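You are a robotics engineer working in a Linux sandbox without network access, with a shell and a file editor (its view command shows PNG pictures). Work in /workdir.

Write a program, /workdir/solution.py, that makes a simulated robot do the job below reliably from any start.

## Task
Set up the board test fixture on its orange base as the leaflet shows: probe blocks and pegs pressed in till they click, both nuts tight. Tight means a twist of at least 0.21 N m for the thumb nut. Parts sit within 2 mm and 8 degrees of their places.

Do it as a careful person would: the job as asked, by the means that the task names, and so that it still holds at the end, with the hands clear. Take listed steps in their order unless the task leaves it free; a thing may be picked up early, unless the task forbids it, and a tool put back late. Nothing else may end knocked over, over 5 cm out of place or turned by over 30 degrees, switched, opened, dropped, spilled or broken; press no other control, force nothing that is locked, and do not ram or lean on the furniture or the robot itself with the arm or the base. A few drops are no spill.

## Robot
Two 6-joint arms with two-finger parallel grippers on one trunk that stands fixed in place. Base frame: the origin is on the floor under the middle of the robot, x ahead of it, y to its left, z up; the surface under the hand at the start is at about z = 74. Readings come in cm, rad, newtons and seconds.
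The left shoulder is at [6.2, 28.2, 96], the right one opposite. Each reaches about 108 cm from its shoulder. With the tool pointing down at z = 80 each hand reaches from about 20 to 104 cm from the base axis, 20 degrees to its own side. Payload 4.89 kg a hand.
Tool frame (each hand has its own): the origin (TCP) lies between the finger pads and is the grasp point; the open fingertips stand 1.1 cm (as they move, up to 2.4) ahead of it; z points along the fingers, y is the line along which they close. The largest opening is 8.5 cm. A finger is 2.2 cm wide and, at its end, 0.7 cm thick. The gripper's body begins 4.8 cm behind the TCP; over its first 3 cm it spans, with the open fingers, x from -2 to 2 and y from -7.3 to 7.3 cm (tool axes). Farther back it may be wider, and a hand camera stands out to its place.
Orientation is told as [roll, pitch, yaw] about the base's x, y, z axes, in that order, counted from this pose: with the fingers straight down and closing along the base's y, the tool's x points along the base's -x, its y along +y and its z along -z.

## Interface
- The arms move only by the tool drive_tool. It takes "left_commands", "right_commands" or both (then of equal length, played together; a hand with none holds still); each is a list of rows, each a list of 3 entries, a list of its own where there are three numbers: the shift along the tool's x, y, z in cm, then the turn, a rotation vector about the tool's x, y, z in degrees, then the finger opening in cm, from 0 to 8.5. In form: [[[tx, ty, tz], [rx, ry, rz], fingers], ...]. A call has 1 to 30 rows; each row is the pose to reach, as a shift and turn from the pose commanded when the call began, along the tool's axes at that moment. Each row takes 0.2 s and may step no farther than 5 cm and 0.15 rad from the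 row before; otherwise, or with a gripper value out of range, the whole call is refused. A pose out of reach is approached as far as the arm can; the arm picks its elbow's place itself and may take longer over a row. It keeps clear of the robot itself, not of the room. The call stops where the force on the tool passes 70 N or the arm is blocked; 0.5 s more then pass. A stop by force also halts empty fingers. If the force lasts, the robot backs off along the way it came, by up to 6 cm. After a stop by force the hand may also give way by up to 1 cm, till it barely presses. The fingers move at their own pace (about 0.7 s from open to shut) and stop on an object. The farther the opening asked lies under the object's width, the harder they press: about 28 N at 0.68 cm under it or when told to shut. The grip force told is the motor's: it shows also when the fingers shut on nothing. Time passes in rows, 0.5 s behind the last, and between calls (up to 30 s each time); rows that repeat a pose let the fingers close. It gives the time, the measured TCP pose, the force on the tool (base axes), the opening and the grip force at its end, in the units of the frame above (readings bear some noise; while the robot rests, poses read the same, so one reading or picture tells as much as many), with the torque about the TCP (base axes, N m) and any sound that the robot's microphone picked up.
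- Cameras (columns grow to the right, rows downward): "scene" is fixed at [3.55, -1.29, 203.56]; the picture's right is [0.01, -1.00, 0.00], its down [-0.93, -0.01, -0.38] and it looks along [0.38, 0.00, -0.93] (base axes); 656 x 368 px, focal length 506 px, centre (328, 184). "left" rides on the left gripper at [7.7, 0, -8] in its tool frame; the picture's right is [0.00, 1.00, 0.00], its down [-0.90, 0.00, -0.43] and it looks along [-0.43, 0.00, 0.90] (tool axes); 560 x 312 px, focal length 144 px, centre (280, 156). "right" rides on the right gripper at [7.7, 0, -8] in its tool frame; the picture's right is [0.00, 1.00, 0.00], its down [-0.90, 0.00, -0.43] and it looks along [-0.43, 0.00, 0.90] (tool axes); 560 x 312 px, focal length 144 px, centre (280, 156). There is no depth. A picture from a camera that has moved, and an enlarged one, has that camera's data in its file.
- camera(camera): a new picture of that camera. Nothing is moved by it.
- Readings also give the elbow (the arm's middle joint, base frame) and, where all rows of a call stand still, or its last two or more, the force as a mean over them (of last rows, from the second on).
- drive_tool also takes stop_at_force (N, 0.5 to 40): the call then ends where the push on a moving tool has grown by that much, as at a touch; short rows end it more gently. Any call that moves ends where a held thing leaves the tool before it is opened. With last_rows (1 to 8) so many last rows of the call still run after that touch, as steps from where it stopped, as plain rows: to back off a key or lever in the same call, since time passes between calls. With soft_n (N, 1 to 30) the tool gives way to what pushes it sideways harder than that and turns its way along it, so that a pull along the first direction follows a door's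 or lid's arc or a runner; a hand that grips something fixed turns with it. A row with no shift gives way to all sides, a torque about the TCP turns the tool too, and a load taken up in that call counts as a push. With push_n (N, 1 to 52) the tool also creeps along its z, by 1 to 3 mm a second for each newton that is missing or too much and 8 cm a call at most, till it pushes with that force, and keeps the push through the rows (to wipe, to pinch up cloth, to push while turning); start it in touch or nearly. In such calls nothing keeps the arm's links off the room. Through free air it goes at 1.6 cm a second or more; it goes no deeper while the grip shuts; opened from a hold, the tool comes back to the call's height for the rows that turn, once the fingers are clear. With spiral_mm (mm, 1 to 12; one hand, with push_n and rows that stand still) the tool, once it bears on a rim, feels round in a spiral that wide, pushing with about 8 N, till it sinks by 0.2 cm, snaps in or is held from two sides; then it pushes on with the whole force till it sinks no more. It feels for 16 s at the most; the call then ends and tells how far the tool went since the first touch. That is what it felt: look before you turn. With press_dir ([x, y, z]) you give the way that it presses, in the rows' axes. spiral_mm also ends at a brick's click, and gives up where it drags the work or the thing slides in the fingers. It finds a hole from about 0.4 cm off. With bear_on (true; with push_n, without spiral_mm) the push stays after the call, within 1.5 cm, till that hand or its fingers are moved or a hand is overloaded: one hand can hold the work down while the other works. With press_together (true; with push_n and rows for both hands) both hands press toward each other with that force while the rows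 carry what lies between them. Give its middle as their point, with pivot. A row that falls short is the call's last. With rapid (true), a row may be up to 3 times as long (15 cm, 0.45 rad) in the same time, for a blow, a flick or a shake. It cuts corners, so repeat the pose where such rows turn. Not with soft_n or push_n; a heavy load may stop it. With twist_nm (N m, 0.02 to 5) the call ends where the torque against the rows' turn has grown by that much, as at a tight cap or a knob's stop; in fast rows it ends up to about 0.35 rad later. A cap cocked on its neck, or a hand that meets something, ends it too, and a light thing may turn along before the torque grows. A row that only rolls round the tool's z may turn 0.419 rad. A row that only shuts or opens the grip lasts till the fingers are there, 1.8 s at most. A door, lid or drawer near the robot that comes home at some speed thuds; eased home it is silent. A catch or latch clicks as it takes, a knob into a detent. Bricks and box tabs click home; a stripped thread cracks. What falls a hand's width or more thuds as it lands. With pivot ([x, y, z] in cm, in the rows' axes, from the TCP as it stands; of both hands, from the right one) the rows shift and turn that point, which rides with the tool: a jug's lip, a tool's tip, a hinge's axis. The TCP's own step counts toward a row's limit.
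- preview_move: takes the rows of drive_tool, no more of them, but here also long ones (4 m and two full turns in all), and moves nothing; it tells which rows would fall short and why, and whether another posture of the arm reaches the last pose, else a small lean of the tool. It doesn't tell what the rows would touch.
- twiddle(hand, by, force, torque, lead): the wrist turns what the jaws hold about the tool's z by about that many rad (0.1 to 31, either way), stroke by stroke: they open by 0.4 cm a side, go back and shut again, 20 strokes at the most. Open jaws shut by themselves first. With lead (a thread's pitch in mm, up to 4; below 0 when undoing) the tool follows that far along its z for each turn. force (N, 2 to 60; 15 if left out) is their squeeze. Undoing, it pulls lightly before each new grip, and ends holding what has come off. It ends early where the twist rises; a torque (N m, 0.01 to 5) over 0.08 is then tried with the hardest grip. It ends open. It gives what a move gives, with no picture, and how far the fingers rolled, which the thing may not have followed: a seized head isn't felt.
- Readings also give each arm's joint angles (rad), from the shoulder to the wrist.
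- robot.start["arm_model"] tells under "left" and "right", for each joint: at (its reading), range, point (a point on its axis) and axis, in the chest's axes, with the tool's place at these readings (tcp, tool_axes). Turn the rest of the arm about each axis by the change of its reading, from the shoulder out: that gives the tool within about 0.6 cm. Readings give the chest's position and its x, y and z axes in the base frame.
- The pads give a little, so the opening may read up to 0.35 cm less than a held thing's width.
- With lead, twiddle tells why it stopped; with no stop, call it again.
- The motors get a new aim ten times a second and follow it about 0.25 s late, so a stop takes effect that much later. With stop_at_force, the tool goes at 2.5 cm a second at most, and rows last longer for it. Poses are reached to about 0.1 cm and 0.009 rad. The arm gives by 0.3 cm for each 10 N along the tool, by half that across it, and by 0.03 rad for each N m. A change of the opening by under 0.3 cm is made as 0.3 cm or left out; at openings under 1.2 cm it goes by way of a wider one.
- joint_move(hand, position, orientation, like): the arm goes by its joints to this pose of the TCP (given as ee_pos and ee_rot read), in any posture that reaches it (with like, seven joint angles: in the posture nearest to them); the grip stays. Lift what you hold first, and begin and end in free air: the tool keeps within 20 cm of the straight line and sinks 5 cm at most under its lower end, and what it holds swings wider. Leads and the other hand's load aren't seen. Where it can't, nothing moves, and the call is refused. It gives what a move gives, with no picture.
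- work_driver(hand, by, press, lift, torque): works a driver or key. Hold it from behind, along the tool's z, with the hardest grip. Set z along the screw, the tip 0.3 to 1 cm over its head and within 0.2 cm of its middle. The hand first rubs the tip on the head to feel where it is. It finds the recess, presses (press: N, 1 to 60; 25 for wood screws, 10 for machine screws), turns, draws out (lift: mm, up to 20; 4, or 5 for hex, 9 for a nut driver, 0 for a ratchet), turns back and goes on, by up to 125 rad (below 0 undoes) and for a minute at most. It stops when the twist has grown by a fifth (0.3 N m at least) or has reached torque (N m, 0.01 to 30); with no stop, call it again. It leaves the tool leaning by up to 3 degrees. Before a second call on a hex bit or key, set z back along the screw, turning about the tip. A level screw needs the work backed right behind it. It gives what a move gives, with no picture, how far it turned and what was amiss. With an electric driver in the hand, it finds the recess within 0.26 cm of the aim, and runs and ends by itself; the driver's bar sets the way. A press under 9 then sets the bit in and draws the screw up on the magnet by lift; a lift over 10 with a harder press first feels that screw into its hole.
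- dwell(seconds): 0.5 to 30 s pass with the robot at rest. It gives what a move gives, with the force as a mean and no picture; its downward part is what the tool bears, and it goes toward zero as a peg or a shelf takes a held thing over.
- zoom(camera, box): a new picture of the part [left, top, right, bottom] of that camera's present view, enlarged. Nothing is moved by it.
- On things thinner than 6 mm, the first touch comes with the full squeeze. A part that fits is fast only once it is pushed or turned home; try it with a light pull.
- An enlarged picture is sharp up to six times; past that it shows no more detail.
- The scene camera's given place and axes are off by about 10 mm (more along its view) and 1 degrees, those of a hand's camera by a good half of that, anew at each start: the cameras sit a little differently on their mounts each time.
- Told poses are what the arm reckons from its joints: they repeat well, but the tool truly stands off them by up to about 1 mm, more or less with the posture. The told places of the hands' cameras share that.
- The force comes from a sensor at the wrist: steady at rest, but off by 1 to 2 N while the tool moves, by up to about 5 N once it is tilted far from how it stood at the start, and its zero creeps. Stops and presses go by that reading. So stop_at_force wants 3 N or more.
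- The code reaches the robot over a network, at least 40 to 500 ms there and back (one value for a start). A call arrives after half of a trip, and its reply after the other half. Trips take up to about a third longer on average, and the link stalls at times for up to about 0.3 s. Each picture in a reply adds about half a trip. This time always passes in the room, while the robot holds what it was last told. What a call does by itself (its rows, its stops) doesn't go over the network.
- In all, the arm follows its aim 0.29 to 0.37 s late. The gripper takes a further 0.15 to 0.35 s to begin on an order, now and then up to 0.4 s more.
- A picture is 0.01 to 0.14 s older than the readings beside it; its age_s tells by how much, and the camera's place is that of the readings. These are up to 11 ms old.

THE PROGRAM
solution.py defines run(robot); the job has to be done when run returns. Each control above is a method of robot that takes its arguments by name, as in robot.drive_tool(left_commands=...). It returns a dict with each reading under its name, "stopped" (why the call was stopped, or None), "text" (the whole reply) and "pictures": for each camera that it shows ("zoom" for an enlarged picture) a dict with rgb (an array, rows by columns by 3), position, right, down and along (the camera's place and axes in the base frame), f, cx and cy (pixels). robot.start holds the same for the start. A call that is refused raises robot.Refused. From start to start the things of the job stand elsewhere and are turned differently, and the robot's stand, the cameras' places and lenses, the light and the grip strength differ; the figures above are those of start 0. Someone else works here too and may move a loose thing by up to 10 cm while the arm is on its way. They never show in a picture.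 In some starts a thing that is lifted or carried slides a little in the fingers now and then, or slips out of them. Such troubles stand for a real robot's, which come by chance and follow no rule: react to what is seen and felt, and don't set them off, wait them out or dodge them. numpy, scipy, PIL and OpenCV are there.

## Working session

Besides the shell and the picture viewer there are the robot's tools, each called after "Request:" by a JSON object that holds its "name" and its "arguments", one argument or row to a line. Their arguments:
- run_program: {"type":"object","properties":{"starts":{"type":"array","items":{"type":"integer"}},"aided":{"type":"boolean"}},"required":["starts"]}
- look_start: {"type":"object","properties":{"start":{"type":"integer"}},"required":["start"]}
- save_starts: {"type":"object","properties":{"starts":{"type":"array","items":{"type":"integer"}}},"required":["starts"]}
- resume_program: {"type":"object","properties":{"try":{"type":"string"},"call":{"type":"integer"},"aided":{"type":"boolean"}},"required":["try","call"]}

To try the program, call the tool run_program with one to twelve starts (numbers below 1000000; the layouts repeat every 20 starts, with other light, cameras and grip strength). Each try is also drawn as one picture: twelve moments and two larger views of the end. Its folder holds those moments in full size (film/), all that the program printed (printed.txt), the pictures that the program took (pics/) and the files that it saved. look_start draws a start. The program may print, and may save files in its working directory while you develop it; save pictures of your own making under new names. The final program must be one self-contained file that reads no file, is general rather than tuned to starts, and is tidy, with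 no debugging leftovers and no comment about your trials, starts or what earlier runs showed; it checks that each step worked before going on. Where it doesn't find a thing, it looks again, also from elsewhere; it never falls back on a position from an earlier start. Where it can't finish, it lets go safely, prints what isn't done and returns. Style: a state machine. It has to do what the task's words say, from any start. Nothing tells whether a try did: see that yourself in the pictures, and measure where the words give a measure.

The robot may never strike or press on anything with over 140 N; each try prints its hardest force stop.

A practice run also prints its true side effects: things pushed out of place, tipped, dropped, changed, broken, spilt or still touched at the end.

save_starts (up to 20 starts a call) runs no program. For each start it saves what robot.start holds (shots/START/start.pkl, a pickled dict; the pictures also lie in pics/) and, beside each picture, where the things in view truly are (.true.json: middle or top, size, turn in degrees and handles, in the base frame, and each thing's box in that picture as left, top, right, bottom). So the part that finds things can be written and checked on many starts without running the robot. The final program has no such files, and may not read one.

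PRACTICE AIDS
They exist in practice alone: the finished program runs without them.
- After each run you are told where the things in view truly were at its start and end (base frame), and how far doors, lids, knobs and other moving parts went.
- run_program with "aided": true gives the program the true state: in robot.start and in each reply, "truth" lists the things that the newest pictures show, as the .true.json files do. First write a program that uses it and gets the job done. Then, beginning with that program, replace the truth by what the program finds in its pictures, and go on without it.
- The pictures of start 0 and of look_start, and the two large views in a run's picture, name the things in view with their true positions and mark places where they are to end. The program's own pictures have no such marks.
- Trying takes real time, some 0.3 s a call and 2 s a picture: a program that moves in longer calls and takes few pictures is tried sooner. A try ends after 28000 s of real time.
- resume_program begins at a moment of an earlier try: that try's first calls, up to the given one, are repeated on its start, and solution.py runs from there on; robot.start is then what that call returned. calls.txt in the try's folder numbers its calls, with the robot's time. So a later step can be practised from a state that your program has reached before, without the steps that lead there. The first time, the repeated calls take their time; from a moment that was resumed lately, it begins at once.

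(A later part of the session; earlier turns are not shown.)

```bash
cd /workdir && ls && wc -l src/*.py && cat build.py
```

```text
build.py
cal004.pkl
data
data.py
dbg.py
e1.py
e2.py
explib.py
lib.py
meas.py
mont.py
pics
runs
sh.py
shots
show.py
solution.py
src
start0
t1.py
t10.py
t11.py
t12.py
t13.py
t14.py
t15.py
t16.py
t17.py
t18.py
t19.py
t2.py
t20.py
t21.py
t22.py
t23.py
t24.py
t25.py
t26.py
t27.py
t3.py
t4.py
t5.py
t6.py
t7.py
t8.py
t9.py
v
x1.py
x2.py
x3.py
x4.py
x5.py
x6.py
x7.py
x8.py
x9.py
  174 src/00_head.py
  198 src/10_parts.py
  212 src/20_vision.py
  225 src/30_find.py
  172 src/35_bench.py
  197 src/40_arm.py
  161 src/45_plan.py
  424 src/50_job.py
 1763 total
import sys,glob
files=sorted(glob.glob('src/[0-8]*.py'))+sys.argv[1:]
open('solution.py','w').write('\n'.join(open(f).read().strip('\n')+'\n\n' for f in files).rstrip('\n')+'\n')
open('lib.py','w').write('\n'.join(open(f).read() for f in sorted(glob.glob('src/[0-8]*.py'))))
```

```bash
cd /workdir && cat src/00_head.py src/10_parts.py
```

```text
"""Sets up the board test fixture in the order of its leaflet.

Lengths are in cm, angles in rad, and poses are 4 x 4 matrices in the robot's base frame.
A part's own z points up when the part stands as it does in the finished fixture.
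"""
import copy
import enum
import functools
import itertools
import math

import cv2
import numpy as np
from scipy import fft
from scipy.optimize import least_squares
from scipy.spatial.transform import Rotation

# ---------------------------------------------------------------- geometry

UP = np.array([0.0, 0.0, 1.0])
FINGERS_DOWN = np.diag([-1.0, 1.0, -1.0])
PI = math.pi
rad = math.radians
norm = np.linalg.norm


def unit(v):
    v = np.asarray(v, float)
    return v / np.maximum(norm(v, axis=-1, keepdims=True), 1e-12)


def wrap(angle):
    return (angle + PI) % (2 * PI) - PI


def turn(vector):
    return cv2.Rodrigues(np.asarray(vector, float))[0]


def turn_vector(R):
    return Rotation.from_matrix(R).as_rotvec()


def turn_z(angle):
    c, s = math.cos(angle), math.sin(angle)
    return np.array([[c, -s, 0.0], [s, c, 0.0], [0.0, 0.0, 1.0]])


def turn_onto(a, b):
    """The shortest turn that takes direction a to direction b."""
    a, b = unit(a), unit(b)
    axis = np.cross(a, b)
    return turn(unit(axis) * math.atan2(norm(axis), a @ b))


def angle_between(a, b):
    return math.acos(float(np.clip(unit(a) @ unit(b), -1, 1)))


def pose(p=(0, 0, 0), R=None):
    T = np.eye(4)
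    T[:3, 3] = p
    if R is not None:
        T[:3, :3] = R
    return T


def flat(x, y, z, yaw=0.0):
    return pose((x, y, z), turn_z(yaw))


def inverse(T):
    R = T[:3, :3].T
    return pose(-R @ T[:3, 3], R)


def carry(T, points):
    return np.asarray(points, float) @ T[:3, :3].T + T[:3, 3]


def shifted(T, shift):
    return pose(T[:3, 3] + shift, T[:3, :3])


def yaw_of(T):
    return math.atan2(T[1, 0], T[0, 0])


def tilt_of(T):
    return angle_between(T[:3, 2], UP)


def heading(angle):
    return np.array([math.cos(angle), math.sin(angle), 0.0])


def gap(A, B):
    return float(norm(A[:3, 3] - B[:3, 3]))


def hand_turn(yaw, lean=(0.0, 0.0)):
    """Tool axes for fingers down, turned by yaw and then leant about a level rotation vector."""
    return turn((lean[0], lean[1], 0.0)) @ turn_z(yaw) @ FINGERS_DOWN


def yaw_and_lean(R):
    lean = turn_onto(-UP, R[:, 2])
    return yaw_of(lean.T @ R @ FINGERS_DOWN), turn_vector(lean)[:2]


class Solid:
    """A box, or a cylinder along its z, given by its middle and half sizes."""

    def __init__(self, T, half, is_round=False):
        self.T, self.half, self.is_round = T, np.array(half, float), is_round
        self.reach = float(norm(self.half))

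    def moved(self, T):
        return Solid(T @ self.T, self.half, self.is_round)

    def corners(self):
        return carry(self.T, np.array(list(itertools.product((-1, 1), repeat=3))) * self.half)

    def distance(self, points):
        q = (points - self.T[:3, 3]) @ self.T[:3, :3]
        if self.is_round:
            d = np.stack([np.hypot(q[..., 0], q[..., 1]) - self.half[0], np.abs(q[..., 2]) - self.half[2]], -1)
        else:
            d = np.abs(q) - self.half
        return norm(np.maximum(d, 0), axis=-1) + np.minimum(d.max(-1), 0)

    def hides(self, points, eye, shrink=0.03):
        """Which points lie behind this solid as seen from the eye."""
        R, half = self.T[:3, :3], self.half - shrink
        o = (eye - self.T[:3, 3]) @ R
        d = (points - eye) @ R
        d = np.where(np.abs(d) < 1e-9, 1e-9, d)
        a, b = (-half - o) / d, (half - o) / d
        enter, leave = np.minimum(a, b).max(1), np.maximum(a, b).min(1)
        if self.is_round:
            aa, bb = (d[:, :2] ** 2).sum(1), d[:, :2] @ o[:2]
            root = bb ** 2 - aa * (o[:2] @ o[:2] - half[0] ** 2)
            span = np.sqrt(np.maximum(root, 0))
            enter, leave = np.maximum(enter, (-bb - span) / aa), np.minimum(leave, (-bb + span) / aa)
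        return (enter < leave) & (enter < 1) & (leave > 0)


def box(x, y, half_x, half_y, z0, z1):
    return Solid(pose((x, y, (z0 + z1) / 2)), (half_x, half_y, (z1 - z0) / 2))


def rod(x, y, radius, z0, z1):
    return Solid(pose((x, y, (z0 + z1) / 2)), (radius, radius, (z1 - z0) / 2), True)


def moved(solids, T):
    return [s.moved(T) for s in solids]


def clearance(balls, solids, limit=5.0):
    """The least distance from balls (rows of x, y, z, radius) to solids, at most the limit."""
    centres, radii = balls[:, :3], balls[:, 3]
    low, high = (centres - radii[:, None]).min(0), (centres + radii[:, None]).max(0)
    least = limit
    for solid in solids:
        middle = solid.T[:3, 3]
        if norm(middle - np.clip(middle, low, high)) - solid.reach < least:
            least = min(least, float((solid.distance(centres) - radii).min()))
    return least


def carry_balls(T, balls):
    return np.c_[carry(T, balls[:, :3]), balls[:, 3]]


# ---------------------------------------------------------------- the parts' shapes

def ring(x, y, radius, z, count=20):
    a = np.arange(count) * 2 * PI / count
    return np.c_[x + radius * np.cos(a), y + radius * np.sin(a), 0 * a + z, -np.sin(a), np.cos(a), 0 * a]


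def line(a, b, step=0.3):
    a, b = np.array(a, float), np.array(b, float)
    count = max(3, round(norm(b - a) / step))
    s = (np.arange(count)[:, None] + 1) / (count + 1)
    return np.c_[a + s * (b - a), np.tile(unit(b - a), (count, 1))]


def frame(x, y, half_x, half_y, z, step=0.3):
    corners = [(x + i * half_x, y + j * half_y, z) for i, j in ((1, 1), (-1, 1), (-1, -1), (1, -1))]
    return np.vstack([line(corners[k - 1], corners[k], step) for k in range(4)])


class Shape:
    """Solids for clearance and hiding; edges (point and tangent) and round flanks for fitting."""

    def __init__(self, solids, edges, flanks=()):
        self.solids, self.edges, self.flanks = solids, np.vstack(edges), flanks
        self.corners = np.vstack([solid.corners() for solid in solids])
        self.middle = (self.corners.min(0) + self.corners.max(0)) / 2

    def outline(self, eye):
        """The edges that show to an eye given in the shape's own frame."""
        edges = [self.edges]
        away, bearing = math.hypot(eye[0], eye[1]), math.atan2(eye[1], eye[0])
        for radius, z0, z1 in self.flanks:
            if away > 2 * radius:
                for side in (-1, 1):
                    x, y, _ = radius * heading(bearing + side * math.acos(radius / away))
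                    edges.append(line((x, y, z0), (x, y, z1), 0.2)[:, :] * [1, 1, 1, side, side, side])
        edges = np.vstack(edges)
        for solid in self.solids:
            edges = edges[~solid.hides(edges[:, :3], eye)]
        return edges


def corners(x, y):
    return [(i * x, j * y) for i in (-1, 1) for j in (-1, 1)]


TABLE_Z = 74.0
BASE_HEIGHT, TRAY_HEIGHT, PLATE_HEIGHT, BRIDGE_REST = 3.2, 3.9, 0.8, 2.8
SLOTS = {"red": (-3.3, 0.8), "yellow": (-1.1, -0.8), "blue": (1.1, 0.8), "green": (3.3, -0.8)}
POST_HOLES = corners(6.0, 2.1)
STUDS = [(-9.2, 0.0), (9.2, 0.0)]
PEG_HOLES = corners(4.0, 1.6)
PADS = [((i - 3.5) * 1.36, j * 1.68) for i in range(8) for j in (-1, 0, 1) if j or abs(i - 3.5) > 1]
TRAY_ROWS = [(i - 1.5) * 4.6 for i in range(4)]
TRAY_PITCH = 4.5
STUD_TOP, POST_HEIGHT, SLEEVE_LENGTH, BRIDGE_THICK, BOARD_THICK, NUT_THICK = 8.0, 2.4, 5.2, 1.0, 0.2, 1.4

# Origins: the middle of the top face for the base, tray, plate, board, bridge, sleeve, nut and peg;
# the middle of the shoulder that they stand on for the block and post.
BASE = Shape([box(0, 0, 11, 6, -BASE_HEIGHT, 0), box(-8.6, -4.8, 1.5, 0.9, 0, 1.8)]
             + [rod(x, y, 0.4, 0, STUD_TOP) for x, y in STUDS],
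             [frame(0, 0, 11, 6, 0, 0.8)] + [frame(x, y, 0.9, 1.5, 0, 0.45) for x, y in SLOTS.values()]
             + [ring(x, y, 0.39, 0, 10) for x, y in POST_HOLES])
TRAY = Shape([box(0, 0, 9.25, 6.75, -TRAY_HEIGHT, 0)],
             [frame(0, 0, 9.25, 6.75, 0, 0.6)] + [ring(x, TRAY_PITCH, 0.36, 0, 10) for x in TRAY_ROWS])
PLATE = Shape([box(0, 0, 5.5, 6, -PLATE_HEIGHT, 0)] + [rod(2.6, y, 0.3, 0, 1.8) for y in (-3, 3)],
              [frame(0, 0, 5.5, 6, 0, 0.6)])
BLOCK = Shape([box(0, 0, 0.65, 1.2, 0, 1.8), box(0, 0, 0.22, 0.66, -0.9, 0), box(0, 0, 0.1, 0.9, 1.8, 2.4)],
              [frame(0, 0, 0.64, 1.19, 1.8, 0.15), frame(0, 0, 0.64, 1.19, 0, 0.3), frame(0, 0, 0.22, 0.65, -0.9)]
              + [line((x, y, 0), (x, y, 1.8), 0.25) for x, y in corners(0.64, 1.19)]
              + [line((x, y, -0.9), (x, y, 0)) for x, y in corners(0.22, 0.65)])
POST = Shape([rod(0, 0, 0.65, 0, POST_HEIGHT), rod(0, 0, 0.3, -1.1, 0), rod(0, 0, 0.2, POST_HEIGHT, 3.3)],
             [ring(0, 0, 0.63, POST_HEIGHT, 32), ring(0, 0, 0.64, 0, 16)],
             [(0.65, 0, POST_HEIGHT), (0.3, -1.0, 0), (0.2, POST_HEIGHT, 3.0)])
BOARD = Shape([box(0, 0, 6.8, 2.8, -BOARD_THICK, 0), box(0, 0, 1.3, 0.9, 0, 1.3), box(5.9, 0, 0.6, 0.9, 0, 0.7)],
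              [frame(0, 0, 6.8, 2.8, 0, 0.6)] + [ring(x, y, 0.28, 0, 8) for x, y in PADS]
              + [ring(x, y, 0.26, 0, 8) for x, y in POST_HOLES])
SLEEVE = Shape([rod(0, 0, 0.9, -SLEEVE_LENGTH, 0)],
               [ring(0, 0, 0.9, z, 28) for z in (0, -SLEEVE_LENGTH)]
               + [ring(0, 0, 0.44, z, 16) for z in (0, -SLEEVE_LENGTH)], [(0.9, -SLEEVE_LENGTH, 0)])
BRIDGE = Shape([box(0, 0, 10.6, 2.6, -BRIDGE_THICK, 0)],
               [frame(0, 0, 10.6, 2.58, 0, 0.6)] + [ring(x, y, 0.47, 0, 16) for x, y in STUDS]
               + [ring(x, y, 0.34, 0, 12) for x, y in PEG_HOLES])
NUT = Shape([rod(0, 0, 1.4, -NUT_THICK, 0)], [ring(0, 0, 1.39, 0, 40), ring(0, 0, 0.45, 0, 20)],
            [(1.39, -NUT_THICK, 0)])
PEG = Shape([rod(0, 0, 0.7, -1.4, 0), rod(0, 0, 0.28, -5.0, -1.4)],
            [ring(0, 0, 0.68, 0, 20), ring(0, 0, 0.68, -1.4, 20), ring(0, 0, 0.26, -5.0, 12),
             ring(0, 0, 0.27, -4.65, 12)], [(0.7, -1.4, 0), (0.28, -4.6, -1.4)])


def lying(height, tilt=90):
    return pose((0, 0, height), turn((0, -rad(tilt), 0)))


def raised(height):
    return pose((0, 0, height))


def angles(span, step):
    return np.radians(np.arange(0, span, step))


class Kind:
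    """A sort of thing: its shape, the ways it rests, its colours, and where the fingers take it.

    rests: a pose over the ground with the yaws worth trying, the usual one first.
    marks: a colour with points inside the thing that show it.
    grips: turns about its z, each with the width between the fingers and the half depth across them.
    grip_z: the TCP's height for a grip from above; waist: the height gripped when it lies.
    twins: poses in which it looks and works the same.
    pinches: further grips for tight places when it lies: height, turn from across it, width, depth past its axis.
    """

    def __init__(self, name, shape, rests, marks, grips=(), grip_z=0.0, waist=None, twins=(), pinches=()):
        self.name, self.shape, self.rests, self.grips, self.pinches = name, shape, rests, grips, pinches
        self.marks = [(colour, np.array(points, float)) for colour, points in marks]
        self.grip_z, self.waist, self.twins = grip_z, waist, [np.eye(4), *twins]
        self.is_round = shape.solids[0].is_round


def all_round(width):
    return [(yaw, width, width / 2) for yaw in angles(360, 15)]


def end_for_end(length):
    return pose((0, 0, -length), turn((PI, 0, 0)))


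HALF_TURN = pose(R=turn_z(PI))
BASE_KIND = Kind("base", BASE, [(raised(BASE_HEIGHT), angles(360, 3))],
                 [("orange", [(x, y, 0) for x in (-4, 0, 4, 8.6) for y in (-4.8, 4.8)]),
                  ("dark", [(-9.6, -4.8, 1), (-7.6, -4.8, 1)])])
TRAY_KIND = Kind("tray", TRAY, [(raised(TRAY_HEIGHT), angles(360, 3))],
                 [("cream", [(x, y, 0) for x in (-4.6, 0, 4.6) for y in (2.3, 5.8)])])
PLATE_KIND = Kind("plate", PLATE, [(raised(PLATE_HEIGHT), angles(360, 3))],
                  [("slate", [(x, y, 0) for x, y in corners(4, 4.5)]), ("dark", [(2.6, -3, 0.8), (2.6, 3, 0.8)])])
BLOCK_KINDS = {colour: Kind(colour + " block", BLOCK,
                            [(raised(0), angles(180, 10)), (lying(0.65), angles(360, 10)),
                             (lying(1.2) @ pose(R=turn_z(PI / 2)), angles(360, 10))],
                            [(colour, [(0, y, z) for y in (-0.6, 0.6) for z in (0.5, 1.3)] + [(0, 0, -0.5)])],
                            [(k * PI / 2, *((1.3, 1.2) if k % 2 else (2.4, 0.65))) for k in range(4)], 2.75, 1.25,
                            [HALF_TURN])
               for colour in SLOTS}
POST_KIND = Kind("post", POST, [(raised(0), [0]), (lying(0.65), angles(360, 7.5))],
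                 [("not dark", [(0, 0, 0.1), (0, 0, 1.2)])], all_round(1.3), 3.2, 1.7,
                 pinches=[(1.1, PI / 2, 4.4, 0.5)])
BOARD_KIND = Kind("board", BOARD, [(raised(BOARD_THICK), angles(180, 3)), (raised(2.0), angles(180, 3))],
                  [("green", [(-5.9, 0, 0), (-3.4, 0.8, 0), (2.7, -0.8, 0)]), ("white", [(5.9, 0, 0.6)])],
                  [(0, 1.8, 0), (PI, 1.8, 0)], 2.75)
SLEEVE_KIND = Kind("sleeve", SLEEVE, [(raised(SLEEVE_LENGTH), [0]), (lying(0.9), angles(180, 7.5))],
                   [("cream", [(0, 0, -2), (0, 0, -3), (0, 0, -4)])], all_round(1.8), -0.3, -1.1,
                   [end_for_end(SLEEVE_LENGTH)], [(-2.6, PI / 2, 5.2, 0.75), (-2.6, 0, 1.8, 0.75)])
BRIDGE_KIND = Kind("bridge", BRIDGE, [(raised(BRIDGE_REST), angles(180, 2)), (raised(BRIDGE_THICK), angles(180, 2))],
                   [("white", [(x, 0, 0) for x in (-6.5, -2, 2, 6.5)])], [(0, 5.2, 0), (PI, 5.2, 0)], 1.15,
                   twins=[HALF_TURN])
NUT_KIND = Kind("nut", NUT, [(raised(NUT_THICK), [0]), (lying(1.4), angles(180, 10))],
                [("yellow", [(x, y, -0.3) for x, y in corners(0.65, 0.65)])], all_round(2.8), 1.2, -0.7,
                [end_for_end(NUT_THICK)])
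PEG_KIND = Kind("peg", PEG, [(lying(0.866, 83), angles(360, 7.5))],
                [("dark", [(0, 0, -0.4), (0, 0, -1.0)]), ("dark", [(0, 0, -2.2), (0, 0, -3.4)]), ("reddish", [(0, 0, -4.8)])],
                all_round(1.4), 1.25, -0.7,
                pinches=[(-2.5, PI / 2, 5.0, 0.14), (-3.1, 0, 0.56, 0.19)])


def fingertip(width):
    """How far the fingertips stand ahead of the TCP at this opening."""
    return math.sqrt(32.66 - (width / 2 - 0.55) ** 2) - 3.29


def hand_solids(width):
    """The fingers and palm in the tool frame, for telling what they hide."""
    tip, y = fingertip(width), width / 2
    solids = [box(0, 0, 2.2, 7.4, -12, -4.7)]
    for side in (-1, 1):
        solids += [box(0, side * (y + 0.35), 1.2, 0.42, tip - 3.8, tip + 0.08),
                   box(0, side * (y + 1.0), 1.2, 0.45, tip - 3.8, tip - 0.55),
                   box(0, side * (y + 2.0), 2.0, 2.1, -5.0, tip - 3.5)]
    return solids


@functools.lru_cache(None)
def hand_balls(width):
    """The whole hand with its camera as balls in the tool frame, for clearance."""
    tip, y = fingertip(width), width / 2
    half = [(x, y + dy, tip, 0.0) for x in (-1.1, -0.55, 0, 0.55, 1.1) for dy in (0, 0.65)]
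    half += [(x, y + 0.33, tip - dz, 0.35) for x in (-0.8, 0, 0.8) for dz in (0.35, 0.9, 1.5, 2.1, 2.8, 3.5)]
    half += [(x, y + 0.95, tip - dz, 0.42) for x in (-0.7, 0, 0.7) for dz in (1.1, 1.7, 2.3, 2.9, 3.5)]
    for s in np.linspace(0, 1, 5):
        half += [(x, (y + 2.1) * (1 - s) + 5.9 * s, (tip - 5.0) * (1 - s) + (tip - 9.6) * s, 1.05)
                 for x in (-0.6, 0.6)]
        half += [(x, (y + 0.75) * (1 - s) + 1.4 * s, (tip - 4.5) * (1 - s) - 7.5 * s, 0.85) for x in (-1.2, 0, 1.2)]
    half += [(0, 1.2, -6.9, 2.2), (0, 3.0, -9.0, 2.0), (-4.0, 0.7, -9.2, 1.8), (-4.0, 0.7, -11.0, 1.8)]
    half += [(x, 0.7, z, 1.15) for x, z in ((8.3, -9.1), (7.4, -9.7), (8.9, -10.5), (7.9, -11.0))]
    half = np.array(half)
    body = [(0, 0, z, 4.0) for z in (-11.5, -14.5, -17.5, -21.0)] + [(5.5, 0, -11.0, 1.2)]
    return np.vstack([half, half * [1, -1, 1, 1], body])
```

```bash
cd /workdir && cat src/20_vision.py src/30_find.py
```

```text
# ---------------------------------------------------------------- pictures and fitting

def sample(image, uv):
    """Bilinear values of an image at pixel places of any array shape."""
    flat_uv = np.clip(uv.reshape(-1, 2) - 0.5, -9999, 9999).astype(np.float32)
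    count = len(flat_uv)
    grid = np.zeros((count // 1024 + 1, 1024, 2), np.float32)
    grid.reshape(-1, 2)[:count] = flat_uv
    values = cv2.remap(image, grid, None, cv2.INTER_LINEAR, borderMode=cv2.BORDER_CONSTANT)
    return values.reshape((-1,) + image.shape[2:])[:count].reshape(uv.shape[:-1] + image.shape[2:])


class Lens:
    """What is learnt about one camera: how it truly sits on its mount, and its colour cast."""

    def __init__(self):
        self.offset = np.eye(4)
        self.gains = np.ones(3, np.float32)


class View:
    """One picture with its camera's place; screens are the fingers that stand in it."""

    def __init__(self, picture, lens, screens=()):
        self.rgb, self.lens, self.screens = np.asarray(picture["rgb"]), lens, list(screens)
        u, _, vt = np.linalg.svd(np.array([picture["right"], picture["down"], picture["along"]], float).T)
        self.told = pose(picture["position"], u @ vt)
        self.f, self.centre = float(picture["f"]), np.array([picture["cx"], picture["cy"]], float)
        self.size = np.array(self.rgb.shape[1::-1])
        self.tensors, self.smooth = {}, None

    @property
    def T(self):
        return self.told @ self.lens.offset

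    @property
    def eye(self):
        return self.T[:3, 3]

    def image(self):
        """The picture without its colour cast, scaled so that the bench is about 1."""
        if self.smooth is None:
            self.smooth = cv2.GaussianBlur(self.rgb.astype(np.float32), (0, 0), 0.7) / 120
        return self.smooth * self.lens.gains

    def project(self, points, T=None):
        T = self.T if T is None else T
        q = (points - T[:3, 3]) @ T[:3, :3]
        return q[..., :2] / np.maximum(q[..., 2:], 1e-3) * self.f + self.centre

    def ray(self, uv):
        uv = (np.asarray(uv, float) - self.centre) / self.f
        return np.concatenate([uv, np.ones(uv.shape[:-1] + (1,))], -1) @ self.T[:3, :3].T

    def on_level(self, uv, z):
        d = self.ray(uv)
        return self.eye + d * ((z - self.eye[2]) / d[..., 2:])

    def scale(self, point):
        """Pixels for one cm at a point."""
        T = self.T
        return self.f / max((point - T[:3, 3]) @ T[:3, 2], 1.0)

    def shows(self, points, solids=(), margin=2):
        points = np.atleast_2d(points)
        uv, eye = self.project(points), self.eye
        seen = ((uv > margin) & (uv < self.size - margin)).all(-1)
        for solid in itertools.chain(self.screens, solids):
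            if seen.any():
                seen &= ~solid.hides(points, eye)
        return seen

    def colours(self, points):
        return sample(self.image(), self.project(points))

    def glares(self, points):
        return sample(self.rgb, self.project(points)).max(-1) > 248

    def outline(self, shape, T, solids=()):
        """World points and tangents of the shape's edges that show in this picture."""
        edges = shape.outline(carry(inverse(T), self.eye))
        points, tangents = carry(T, edges[:, :3]), edges[:, 3:] @ T[:3, :3].T
        seen = self.shows(points, solids, 4) if len(points) else np.zeros(0, bool)
        return points[seen], tangents[seen]

    def normals(self, points, tangents):
        uv = self.project(points)
        t = unit(self.project(points + 0.01 * tangents) - uv)
        return uv, np.stack([t[..., 1], -t[..., 0]], -1)

    def edge_strength(self, uv, n, blur):
        """From 0 to 1: how well an edge with these normals shows at these pixels."""
        blur = max(1, round(blur * 2)) / 2
        if blur not in self.tensors:
            image = cv2.GaussianBlur(np.sqrt(self.image() + 0.02), (0, 0), blur)
            gain = math.hypot(blur, 1.2) * 2.5 / 8
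            gx, gy = (cv2.Sobel(image, cv2.CV_32F, k, 1 - k) * gain for k in (1, 0))
            self.tensors[blur] = np.stack([(gx * gx).mean(2), (gx * gy).mean(2), (gy * gy).mean(2)], -1)
        t = sample(self.tensors[blur], uv)
        across = t[..., 0] * n[..., 0] ** 2 + 2 * t[..., 1] * n[..., 0] * n[..., 1] + t[..., 2] * n[..., 1] ** 2
        step = np.sqrt(np.maximum(across - 2 * (t[..., 0] + t[..., 2] - across), 0))
        return step / (step + 0.08)

    def find_edges(self, points, tangents, reach):
        """For each model point the picture's edge within reach (pixels): place, normal, weight."""
        uv, n = self.normals(points, tangents)
        s = np.arange(-reach - 1.5, reach + 1.6, 0.5)
        along = np.stack([-n[:, 1], n[:, 0]], -1)
        grid = uv[:, None] + s[None, :, None] * n[:, None]
        image = self.image()
        profile = sum(sample(image, grid + k * along[:, None]) for k in (-1.5, 0, 1.5)) / 3
        step, s = norm(profile[:, 4:] - profile[:, :-4], axis=2), s[2:-2]
        peak = (step[:, 1:-1] >= step[:, :-2]) & (step[:, 1:-1] > step[:, 2:])
        worth = np.where(peak, np.sqrt(step[:, 1:-1]) * (1 - 0.5 * (s[1:-1] / (reach + 1)) ** 2), 0)
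        k, rows = worth.argmax(1) + 1, np.arange(len(uv))
        a, b, c = step[rows, k - 1], step[rows, k], step[rows, k + 1]
        offset = s[k] + 0.25 * np.clip((a - c) / np.minimum(a - 2 * b + c, -1e-6), -1, 1)
        inside = ((grid[:, [0, -1]] > 1) & (grid[:, [0, -1]] < self.size - 1)).all((1, 2))
        weight = np.clip((b - 0.04) / 0.15, 0, 1) * (worth.max(1) > 0) * inside
        return uv + offset[:, None] * n, n, weight


def snap(view, shape, T, radius, solids=(), normal=UP):
    """The pose, slid by up to radius in the plane with this normal, where the edges show best."""
    points, tangents = view.outline(shape, T, solids)
    if len(points) < 8:
        return T
    keep = slice(None, None, len(points) // 120 + 1)
    uv, n = view.normals(points[keep], tangents[keep])
    middle = points.mean(0)
    reach = radius * view.scale(middle)
    step = max(1.0, reach / 16)
    s = np.arange(-round(reach / step), round(reach / step) + 1) * step
    shifts = np.stack(np.meshgrid(s, s), -1).reshape(-1, 2)
    score = view.edge_strength(uv + shifts[:, None], n, 0.6 * step + 0.4).mean(1)
    ray = view.ray(view.project(middle) + shifts[np.argmax(score - 0.02 * norm(shifts, axis=1) / reach)])
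    return shifted(T, view.eye + ray * ((middle - view.eye) @ normal) / (ray @ normal) - middle)


ANY_WAY = (3, 3, 3, 0.5, 0.5, 0.5)
ON_LEVEL = (3, 3, 0, 0, 0, 0.5)


def fit(views, shape, T, freedom, solids=(), reaches=(0.25, 0.12, 0.06, 0.04), axes=np.eye(3)):
    """Fits a pose to the pictures' edges; gives it with the share of the edges that agree.

    Freedom tells how far the pose may be off along and about the axes; 0 fixes that way.
    """
    freedom, total, share = np.array(freedom, float), np.zeros(6), 0.0
    free = freedom > 0
    for reach in reaches:
        found = []
        for view in views:
            points, tangents = view.outline(shape, T, solids)
            if len(points) >= 6:
                pixels = max(2.0, reach * view.scale(points.mean(0)))
                found.append((view, carry(inverse(T), points), pixels) + view.find_edges(points, tangents, pixels))
        if not found:
            return T, 0.0
        for _ in range(4):
            rows, misses, weights, agree = [], [], [], []
            for view, own, pixels, uv, n, weight in found:
                C, points = view.T, carry(T, own)
                q = (points - C[:3, 3]) @ C[:3, :3]
                miss = ((q[:, :2] / q[:, 2:] * view.f + view.centre - uv) * n).sum(1)
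                g = (np.c_[n, -(n * q[:, :2]).sum(1) / q[:, 2]] * view.f / q[:, 2:]) @ C[:3, :3].T
                rows.append(np.c_[g @ axes, np.cross(points - T[:3, 3], g) @ axes])
                misses.append(miss)
                weights.append(weight / (1 + (miss / (0.3 * pixels)) ** 2) ** 2 * min(1.0, 30 / len(miss)))
                agree.append((weight > 0.1) & (np.abs(miss) < max(1.0, 0.03 * view.f / q[:, 2].mean())))
            J, miss, w = np.vstack(rows)[:, free], np.concatenate(misses), np.concatenate(weights)
            prior = 1 / freedom[free] ** 2
            step = np.zeros(6)
            step[free] = -np.linalg.solve(J.T @ (J * w[:, None]) + np.diag(prior), J.T @ (w * miss) + prior * total[free])
            total += step
            T = pose(T[:3, 3] + axes @ step[:3], turn(axes @ step[3:]) @ T[:3, :3])
            share = float(np.concatenate(agree).mean())
    return T, share


def calibrate(views, base):
    """Finds how a hand camera sits on its mount from its views of the base; gives the base's pose or None."""
    lens = views[0].lens

    def unpack(x):
        return pose(x[:3], turn(x[3:6])), flat(x[6], x[7], TABLE_Z + BASE_HEIGHT, x[8])

    def misses(x):
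        offset, T = unpack(x)
        edges = [((view.project(carry(T, own), view.told @ offset) - uv) * n).sum(1) * weight
                 for view, own, uv, n, weight in found]
        return np.concatenate(edges + [x[:3], x[3:6] / 0.01])

    x = np.r_[np.zeros(6), base[:2, 3], yaw_of(base)]
    for radius, reaches in ((2.0, (0.6, 0.45, 0.3, 0.2)), (1.0, (0.3, 0.2)), (0.4, (0.2,))):
        found = []
        for view in views:
            T = snap(view, BASE, base, radius)
            T, _ = fit([view], BASE, T, (3, 3, 2, 0.02, 0.02, 0.1), reaches=reaches)
            T, share = fit([view], BASE, T, (1, 1, 1, 0.1, 0.1, 0.1))
            points, tangents = view.outline(BASE, T)
            if share > 0.6 and len(points) > 120 and gap(T, base) < 2 * radius:
                found.append((view, carry(inverse(T), points)) + view.find_edges(points, tangents, 2.0))
        if len(found) < 2:
            return None
        best = least_squares(misses, x, loss="soft_l1", f_scale=0.5)
        x = best.x
        lens.offset, base = unpack(x)
    yaws = [yaw_and_lean(view.tool[:3, :3])[0] for view, *_ in found]
    return base if len(found) >= 4 and np.ptp(yaws) > 1.1 and np.median(np.abs(best.fun)) < 1.0 else None


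# ---------------------------------------------------------------- finding the parts

# Each colour as ramps: its hue with the spread, then saturation and value as (none, full) or (none, full, full, none).
COLOURS = {"red": ((358, 12), (0.2, 0.4), (0.15, 0.3)),
           "orange": ((21, 11), (0.2, 0.4), (0.15, 0.3)),
           "yellow": ((47, 13), (0.2, 0.4), (0.15, 0.3)),
           "green": ((135, 32), (0.2, 0.4), (0.15, 0.3)),
           "blue": ((220, 25), (0.2, 0.4), (0.15, 0.3)),
           "reddish": ((3, 20), (0.1, 0.3), (0.1, 0.2)),
           "cream": ((42, 30), (0.02, 0.07, 0.3, 0.45), (0.45, 0.7)),
           "white": (None, (-1, 0, 0.2, 0.35), (0.7, 1.0)),
           "slate": (None, (-1, 0, 0.15, 0.3), (-1, 0, 0.95, 1.15)),
           "dark": (None, (-1, 0), (-1, 0, 0.62, 0.85)),
           "not dark": (None, (-1, 0), (0.45, 0.7))}


def likeness(rgb, colour):
    """From 0 to 1: how much the values look like a named colour."""
    hsv = cv2.cvtColor(np.maximum(rgb, 1e-4).astype(np.float32).reshape(1, -1, 3), cv2.COLOR_RGB2HSV).reshape(rgb.shape)
    hue, *ramps = COLOURS[colour]
    like = 1.0 if hue is None else np.clip(1.5 - np.abs((hsv[..., 0] - hue[0] + 180) % 360 - 180) / hue[1], 0, 1)
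    for k, ramp in enumerate(ramps, 1):
        like = like * np.interp(hsv[..., k], ramp, (0, 1, 1, 0)[:len(ramp)])
    return like


def balance(views, base):
    """Takes a camera's colour cast and exposure out, by the bench around the base."""
    grid = np.array([(x, y, 0) for x in range(-20, 12) for y in range(-34, 36)]) + (*base[:2, 3], TABLE_Z)
    colours = np.vstack([view.colours(grid[view.shows(grid)]) for view in views if view.shows(grid).any()])
    tints = colours / np.maximum(colours.mean(1, keepdims=True), 0.01)
    off = norm(tints - np.median(tints, 0), axis=1)
    views[0].lens.gains *= (0.97, 1.01, 1.02) / np.median(colours[off <= max(0.05, np.percentile(off, 20))], 0)


def blobs(mask, least=1):
    """Middles and areas of a mask's patches."""
    _, _, stats, middles = cv2.connectedComponentsWithStats(mask.astype(np.uint8))
    keep = stats[1:, 4] >= least
    return middles[1:][keep] + 0.5, stats[1:, 4][keep]


def colour_spots(view, colour, z, low, high):
    """Places at height z of the patches of a colour whose area lies between low and high (cm2)."""
    middles, areas = blobs(likeness(view.image(), colour) > 0.5, 3)
    spots = []
    for uv, area in zip(middles, areas):
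        if view.ray(uv)[2] < -0.3:
            p, px, py = view.on_level(uv + np.array([[0, 0], [1, 0], [0, 1]]), z)
            if low < area * norm(np.cross(px - p, py - p)) < high:
                spots.append(p)
    return spots


def find_base(view, table):
    """The base's pose from its coloured slot marks, or None."""
    z = table + BASE_HEIGHT
    spots = {colour: colour_spots(view, colour, z, 1.5, 9) for colour in ("green", "blue", "yellow")}
    marks = {colour: [(x + i, y + j, 0) for i, j in corners(0.62, 1.15)] for colour, (x, y) in SLOTS.items()}
    marks["orange"] = [(x, y, 0) for x in (-6, -3, 0, 3, 6, 9.5) for y in (-4.5, 4.5)]
    best, best_score = None, 0.6
    for one, other in itertools.combinations(spots, 2):
        own = np.subtract(SLOTS[other], SLOTS[one])
        for a, b in itertools.product(spots[one], spots[other]):
            if abs(norm(b - a) / norm(own) - 1) < 0.2:
                yaw = math.atan2(b[1] - a[1], b[0] - a[0]) - math.atan2(own[1], own[0])
                T = pose((a + b) / 2 - turn_z(yaw) @ np.r_[np.add(SLOTS[one], SLOTS[other]) / 2, 0], turn_z(yaw))
                score = np.mean([likeness(view.colours(carry(T, p)), colour).mean() for colour, p in marks.items()])
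                if score > best_score:
                    best, best_score = T, score
    if best is None:
        return None
    return fit([view], BASE, best, (3, 3, 1, 0, 0, 0.5), reaches=(0.6, 0.4, 0.25, 0.15))[0]


class Chart:
    """A grid over a part of the bench, on which pictures are laid as seen from above."""

    def __init__(self, low, high, pitch=0.15):
        self.low, self.pitch = np.array(low[:2], float), pitch
        x, y = (np.arange(low[k], high[k], pitch) for k in (0, 1))
        self.xy = np.stack(np.meshgrid(x, y, indexing="ij"), -1)
        self.size = self.xy.shape[:2]

    def cells(self, points):
        return np.round((np.asarray(points)[..., :2] - self.low) / self.pitch).astype(int)

    def covers(self, points):
        """The cells under the points' hull."""
        mask = np.zeros(self.size, np.uint8)
        cv2.fillConvexPoly(mask, cv2.convexHull(self.cells(points)[:, ::-1].astype(np.int32)), 1)
        return mask > 0

    def ground(self, supports):
        """The height of what a thing would rest on, for each cell."""
        z = np.full(self.size, TABLE_Z)
        for solid in supports:
            points = solid.corners()
            z = np.where(self.covers(points), np.maximum(z, points[:, 2].max()), z)
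        return z

    def layers(self, views, z, solids):
        """For each view that shows some of the surface z: its window, colours and weights."""
        points = np.dstack([self.xy, np.broadcast_to(z, self.size)])
        coarse = points[::5, ::5]
        for view in views:
            seen = view.shows(coarse.reshape(-1, 3), solids, 6).reshape(coarse.shape[:2])
            if seen.sum() > 20:
                weight = seen * (unit(view.eye - coarse)[..., 2] ** 2 * view.f / norm(view.eye - coarse, axis=-1)) ** 2
                weight = cv2.erode(weight.astype(np.float32), np.ones((2, 2)))
                i, j = np.nonzero(seen)
                window = np.s_[5 * i.min():5 * i.max() + 1, 5 * j.min():5 * j.max() + 1]
                yield window, view.colours(points[window]), weight.repeat(5, 0).repeat(5, 1)[window]

    def mosaic(self, views, z, solids):
        """The colours on the surface z, and which cells were seen."""
        colours, total = np.zeros(self.size + (3,), np.float32), np.zeros(self.size, np.float32)
        for window, layer, weight in self.layers(views, z, solids):
            colours[window] += layer * weight[..., None] ** 2
            total[window] += weight ** 2
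        return colours / np.maximum(total, 1e-6)[..., None], total > 0

    def patches(self, mask, least):
        """The places of each patch of the mask that is at least so large (cm2), the largest first."""
        count, labels, stats, _ = cv2.connectedComponentsWithStats(mask.astype(np.uint8))
        order = sorted(range(1, count), key=lambda k: -stats[k, 4])
        return [self.xy[labels == k] for k in order if stats[k, 4] * self.pitch ** 2 >= least]

    def edge_field(self, views, z, solids):
        """The edges on the surface z as complex numbers: strength, and twice the normal's angle."""
        field, total = np.zeros(self.size, np.complex64), np.zeros(self.size, np.float32)
        for window, colours, weight in self.layers(views, z, solids):
            image = cv2.GaussianBlur(np.sqrt(colours + 0.02), (0, 0), 0.6)
            slope = cv2.Sobel(image, cv2.CV_32F, 0, 1) + 1j * cv2.Sobel(image, cv2.CV_32F, 1, 0)
            edge = (slope ** 2).mean(2)
            step = np.sqrt(np.abs(edge)) / 3
            field[window] += weight * edge / (9 * (step + 1e-6) * (step + 0.05))
            total[window] += weight
        return field / np.maximum(total, 1e-6)


def sweep(chart, views, shape, rest, yaws, ground, solids, count):
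    """The poses that best match the pictures' edges, of a shape that rests as given at any place and yaw."""
    middle = carry(rest, shape.middle)
    edges = shape.outline(carry(inverse(rest), middle + (0, 0.01, 500)))
    points, tangents = carry(rest, edges[:, :3]), edges[:, 3:] @ rest[:3, :3].T
    level = np.median(points[:, 2])
    keep = (np.abs(points[:, 2] - level) < 0.7) & (np.abs(tangents[:, 2]) < 0.9)
    points, angles = points[keep] - middle, np.arctan2(tangents[keep, 1], tangents[keep, 0])
    size = [fft.next_fast_len(n) for n in chart.size]
    spectrum = fft.fft2(chart.edge_field(views, ground + level, solids), size)
    best, best_yaw = np.zeros(size, np.float32), np.zeros(size, np.float32)
    for yaw in yaws:
        pattern = np.zeros(size, np.complex64)
        cells = np.round((points @ turn_z(yaw).T)[:, :2] / chart.pitch).astype(int) % size
        np.add.at(pattern, tuple(cells.T), -np.exp(2j * (angles + yaw)) / len(angles))
        score = fft.ifft2(spectrum * fft.fft2(pattern).conj()).real
        best_yaw[score > best] = yaw
        best = np.maximum(best, score)
    best = best[:chart.size[0], :chart.size[1]]
    peaks = np.argwhere((best == cv2.dilate(best, np.ones((7, 7)))) & (best > 0.15))
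    peaks = peaks[np.argsort(-best[tuple(peaks.T)])][:count]
    return [(float(best[i, j]), flat(*chart.xy[i, j], ground[i, j], best_yaw[i, j]) @ shifted(rest, -middle * (1, 1, 0)))
            for i, j in peaks]


def best_views(views, point, count):
    """The views that show a point largest."""
    showing = [view for view in views if view.shows(point, margin=12)[0]]
    return sorted(showing, key=lambda view: norm(view.eye - point) / view.f)[:count]


def colour_match(views, kind, T, solids):
    """From 0 to 1: how well the kind's colours show at this pose."""
    matches = []
    for colour, own in kind.marks:
        points = carry(T, own)
        seen = [(view, view.shows(points, solids)) for view in views]
        likes = [np.maximum(likeness(view.colours(points[shown]), colour), 0.7 * view.glares(points[shown])).mean()
                 for view, shown in seen if shown.any()]
        matches.append(np.mean(sorted(likes)[len(likes) // 2:]) if likes else 0.5)
    return float(np.mean(matches))


def edge_match(views, shape, T, solids):
    """From 0 to 1: how well the shape's edges show at this pose; less where most of them are out of sight."""
    strengths, in_sight = [], 0.0
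    for view in views:
        points, tangents = view.outline(shape, T, solids)
        if len(points) >= 6:
            strengths.append(view.edge_strength(*view.normals(points, tangents), 1.0))
            in_sight = max(in_sight, len(points) / len(shape.outline(carry(inverse(T), view.eye))))
    return float(np.concatenate(strengths).mean()) * min(1.0, in_sight / 0.6) ** 2 if strengths else 0.0


def board_guesses(views):
    """Poses of the board, at any tilt, from the corners of its green; glare may hide one end."""
    for view in views:
        image = view.image()
        green = (likeness(image, "green") > 0.5) & (image[..., 1] - image[..., 2] > 0.4 * (image[..., 1] - image[..., 0]))
        green = cv2.morphologyEx(green.astype(np.uint8), cv2.MORPH_CLOSE, np.ones((5, 5)))
        for contour in cv2.findContours(green, cv2.RETR_EXTERNAL, cv2.CHAIN_APPROX_SIMPLE)[0]:
            hull = cv2.convexHull(contour)
            if len(hull) < 4 or cv2.contourArea(contour) < max(300, 0.4 * cv2.contourArea(hull)):
                continue
            uv = cv2.approxPolyN(hull.astype(np.float32), 4).reshape(-1, 2) + 0.5
            if len(uv) != 4 or view.ray(uv)[:, 2].max() > -0.2:
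                continue
            places = view.on_level(uv, TABLE_Z + 2)
            sides = np.roll(places, -1, 0) - places
            order = np.arange(4) if np.cross(sides[0], sides[1])[2] < 0 else np.arange(4)[::-1]
            if norm(places[order[1]] - places[order[0]]) > norm(places[order[2]] - places[order[1]]):
                order = np.roll(order, 1)
            if not 35 < norm(np.cross(sides[0], sides[1])) < 140:
                continue
            rays = ((uv[order] - view.centre) / view.f).astype(float)
            for low, high in ((-6.8, 6.8), (-4.5, 6.8), (-6.8, 4.5)):
                own = np.array([(high, 2.8, 0), (high, -2.8, 0), (low, -2.8, 0), (low, 2.8, 0)])
                for spin, shift in zip(*cv2.solvePnPGeneric(own, rays, np.eye(3), None, flags=cv2.SOLVEPNP_IPPE)[1:3]):
                    T = view.T @ pose(shift.ravel(), turn(spin))
                    if np.isfinite(T).all() and tilt_of(T) < 1.0 and -3 < T[2, 3] - TABLE_Z < 12:
                        T, share = fit([view], BOARD, T, ANY_WAY, reaches=(0.5, 0.35, 0.2, 0.1))
                        if share > 0.5:
                            yield T
```

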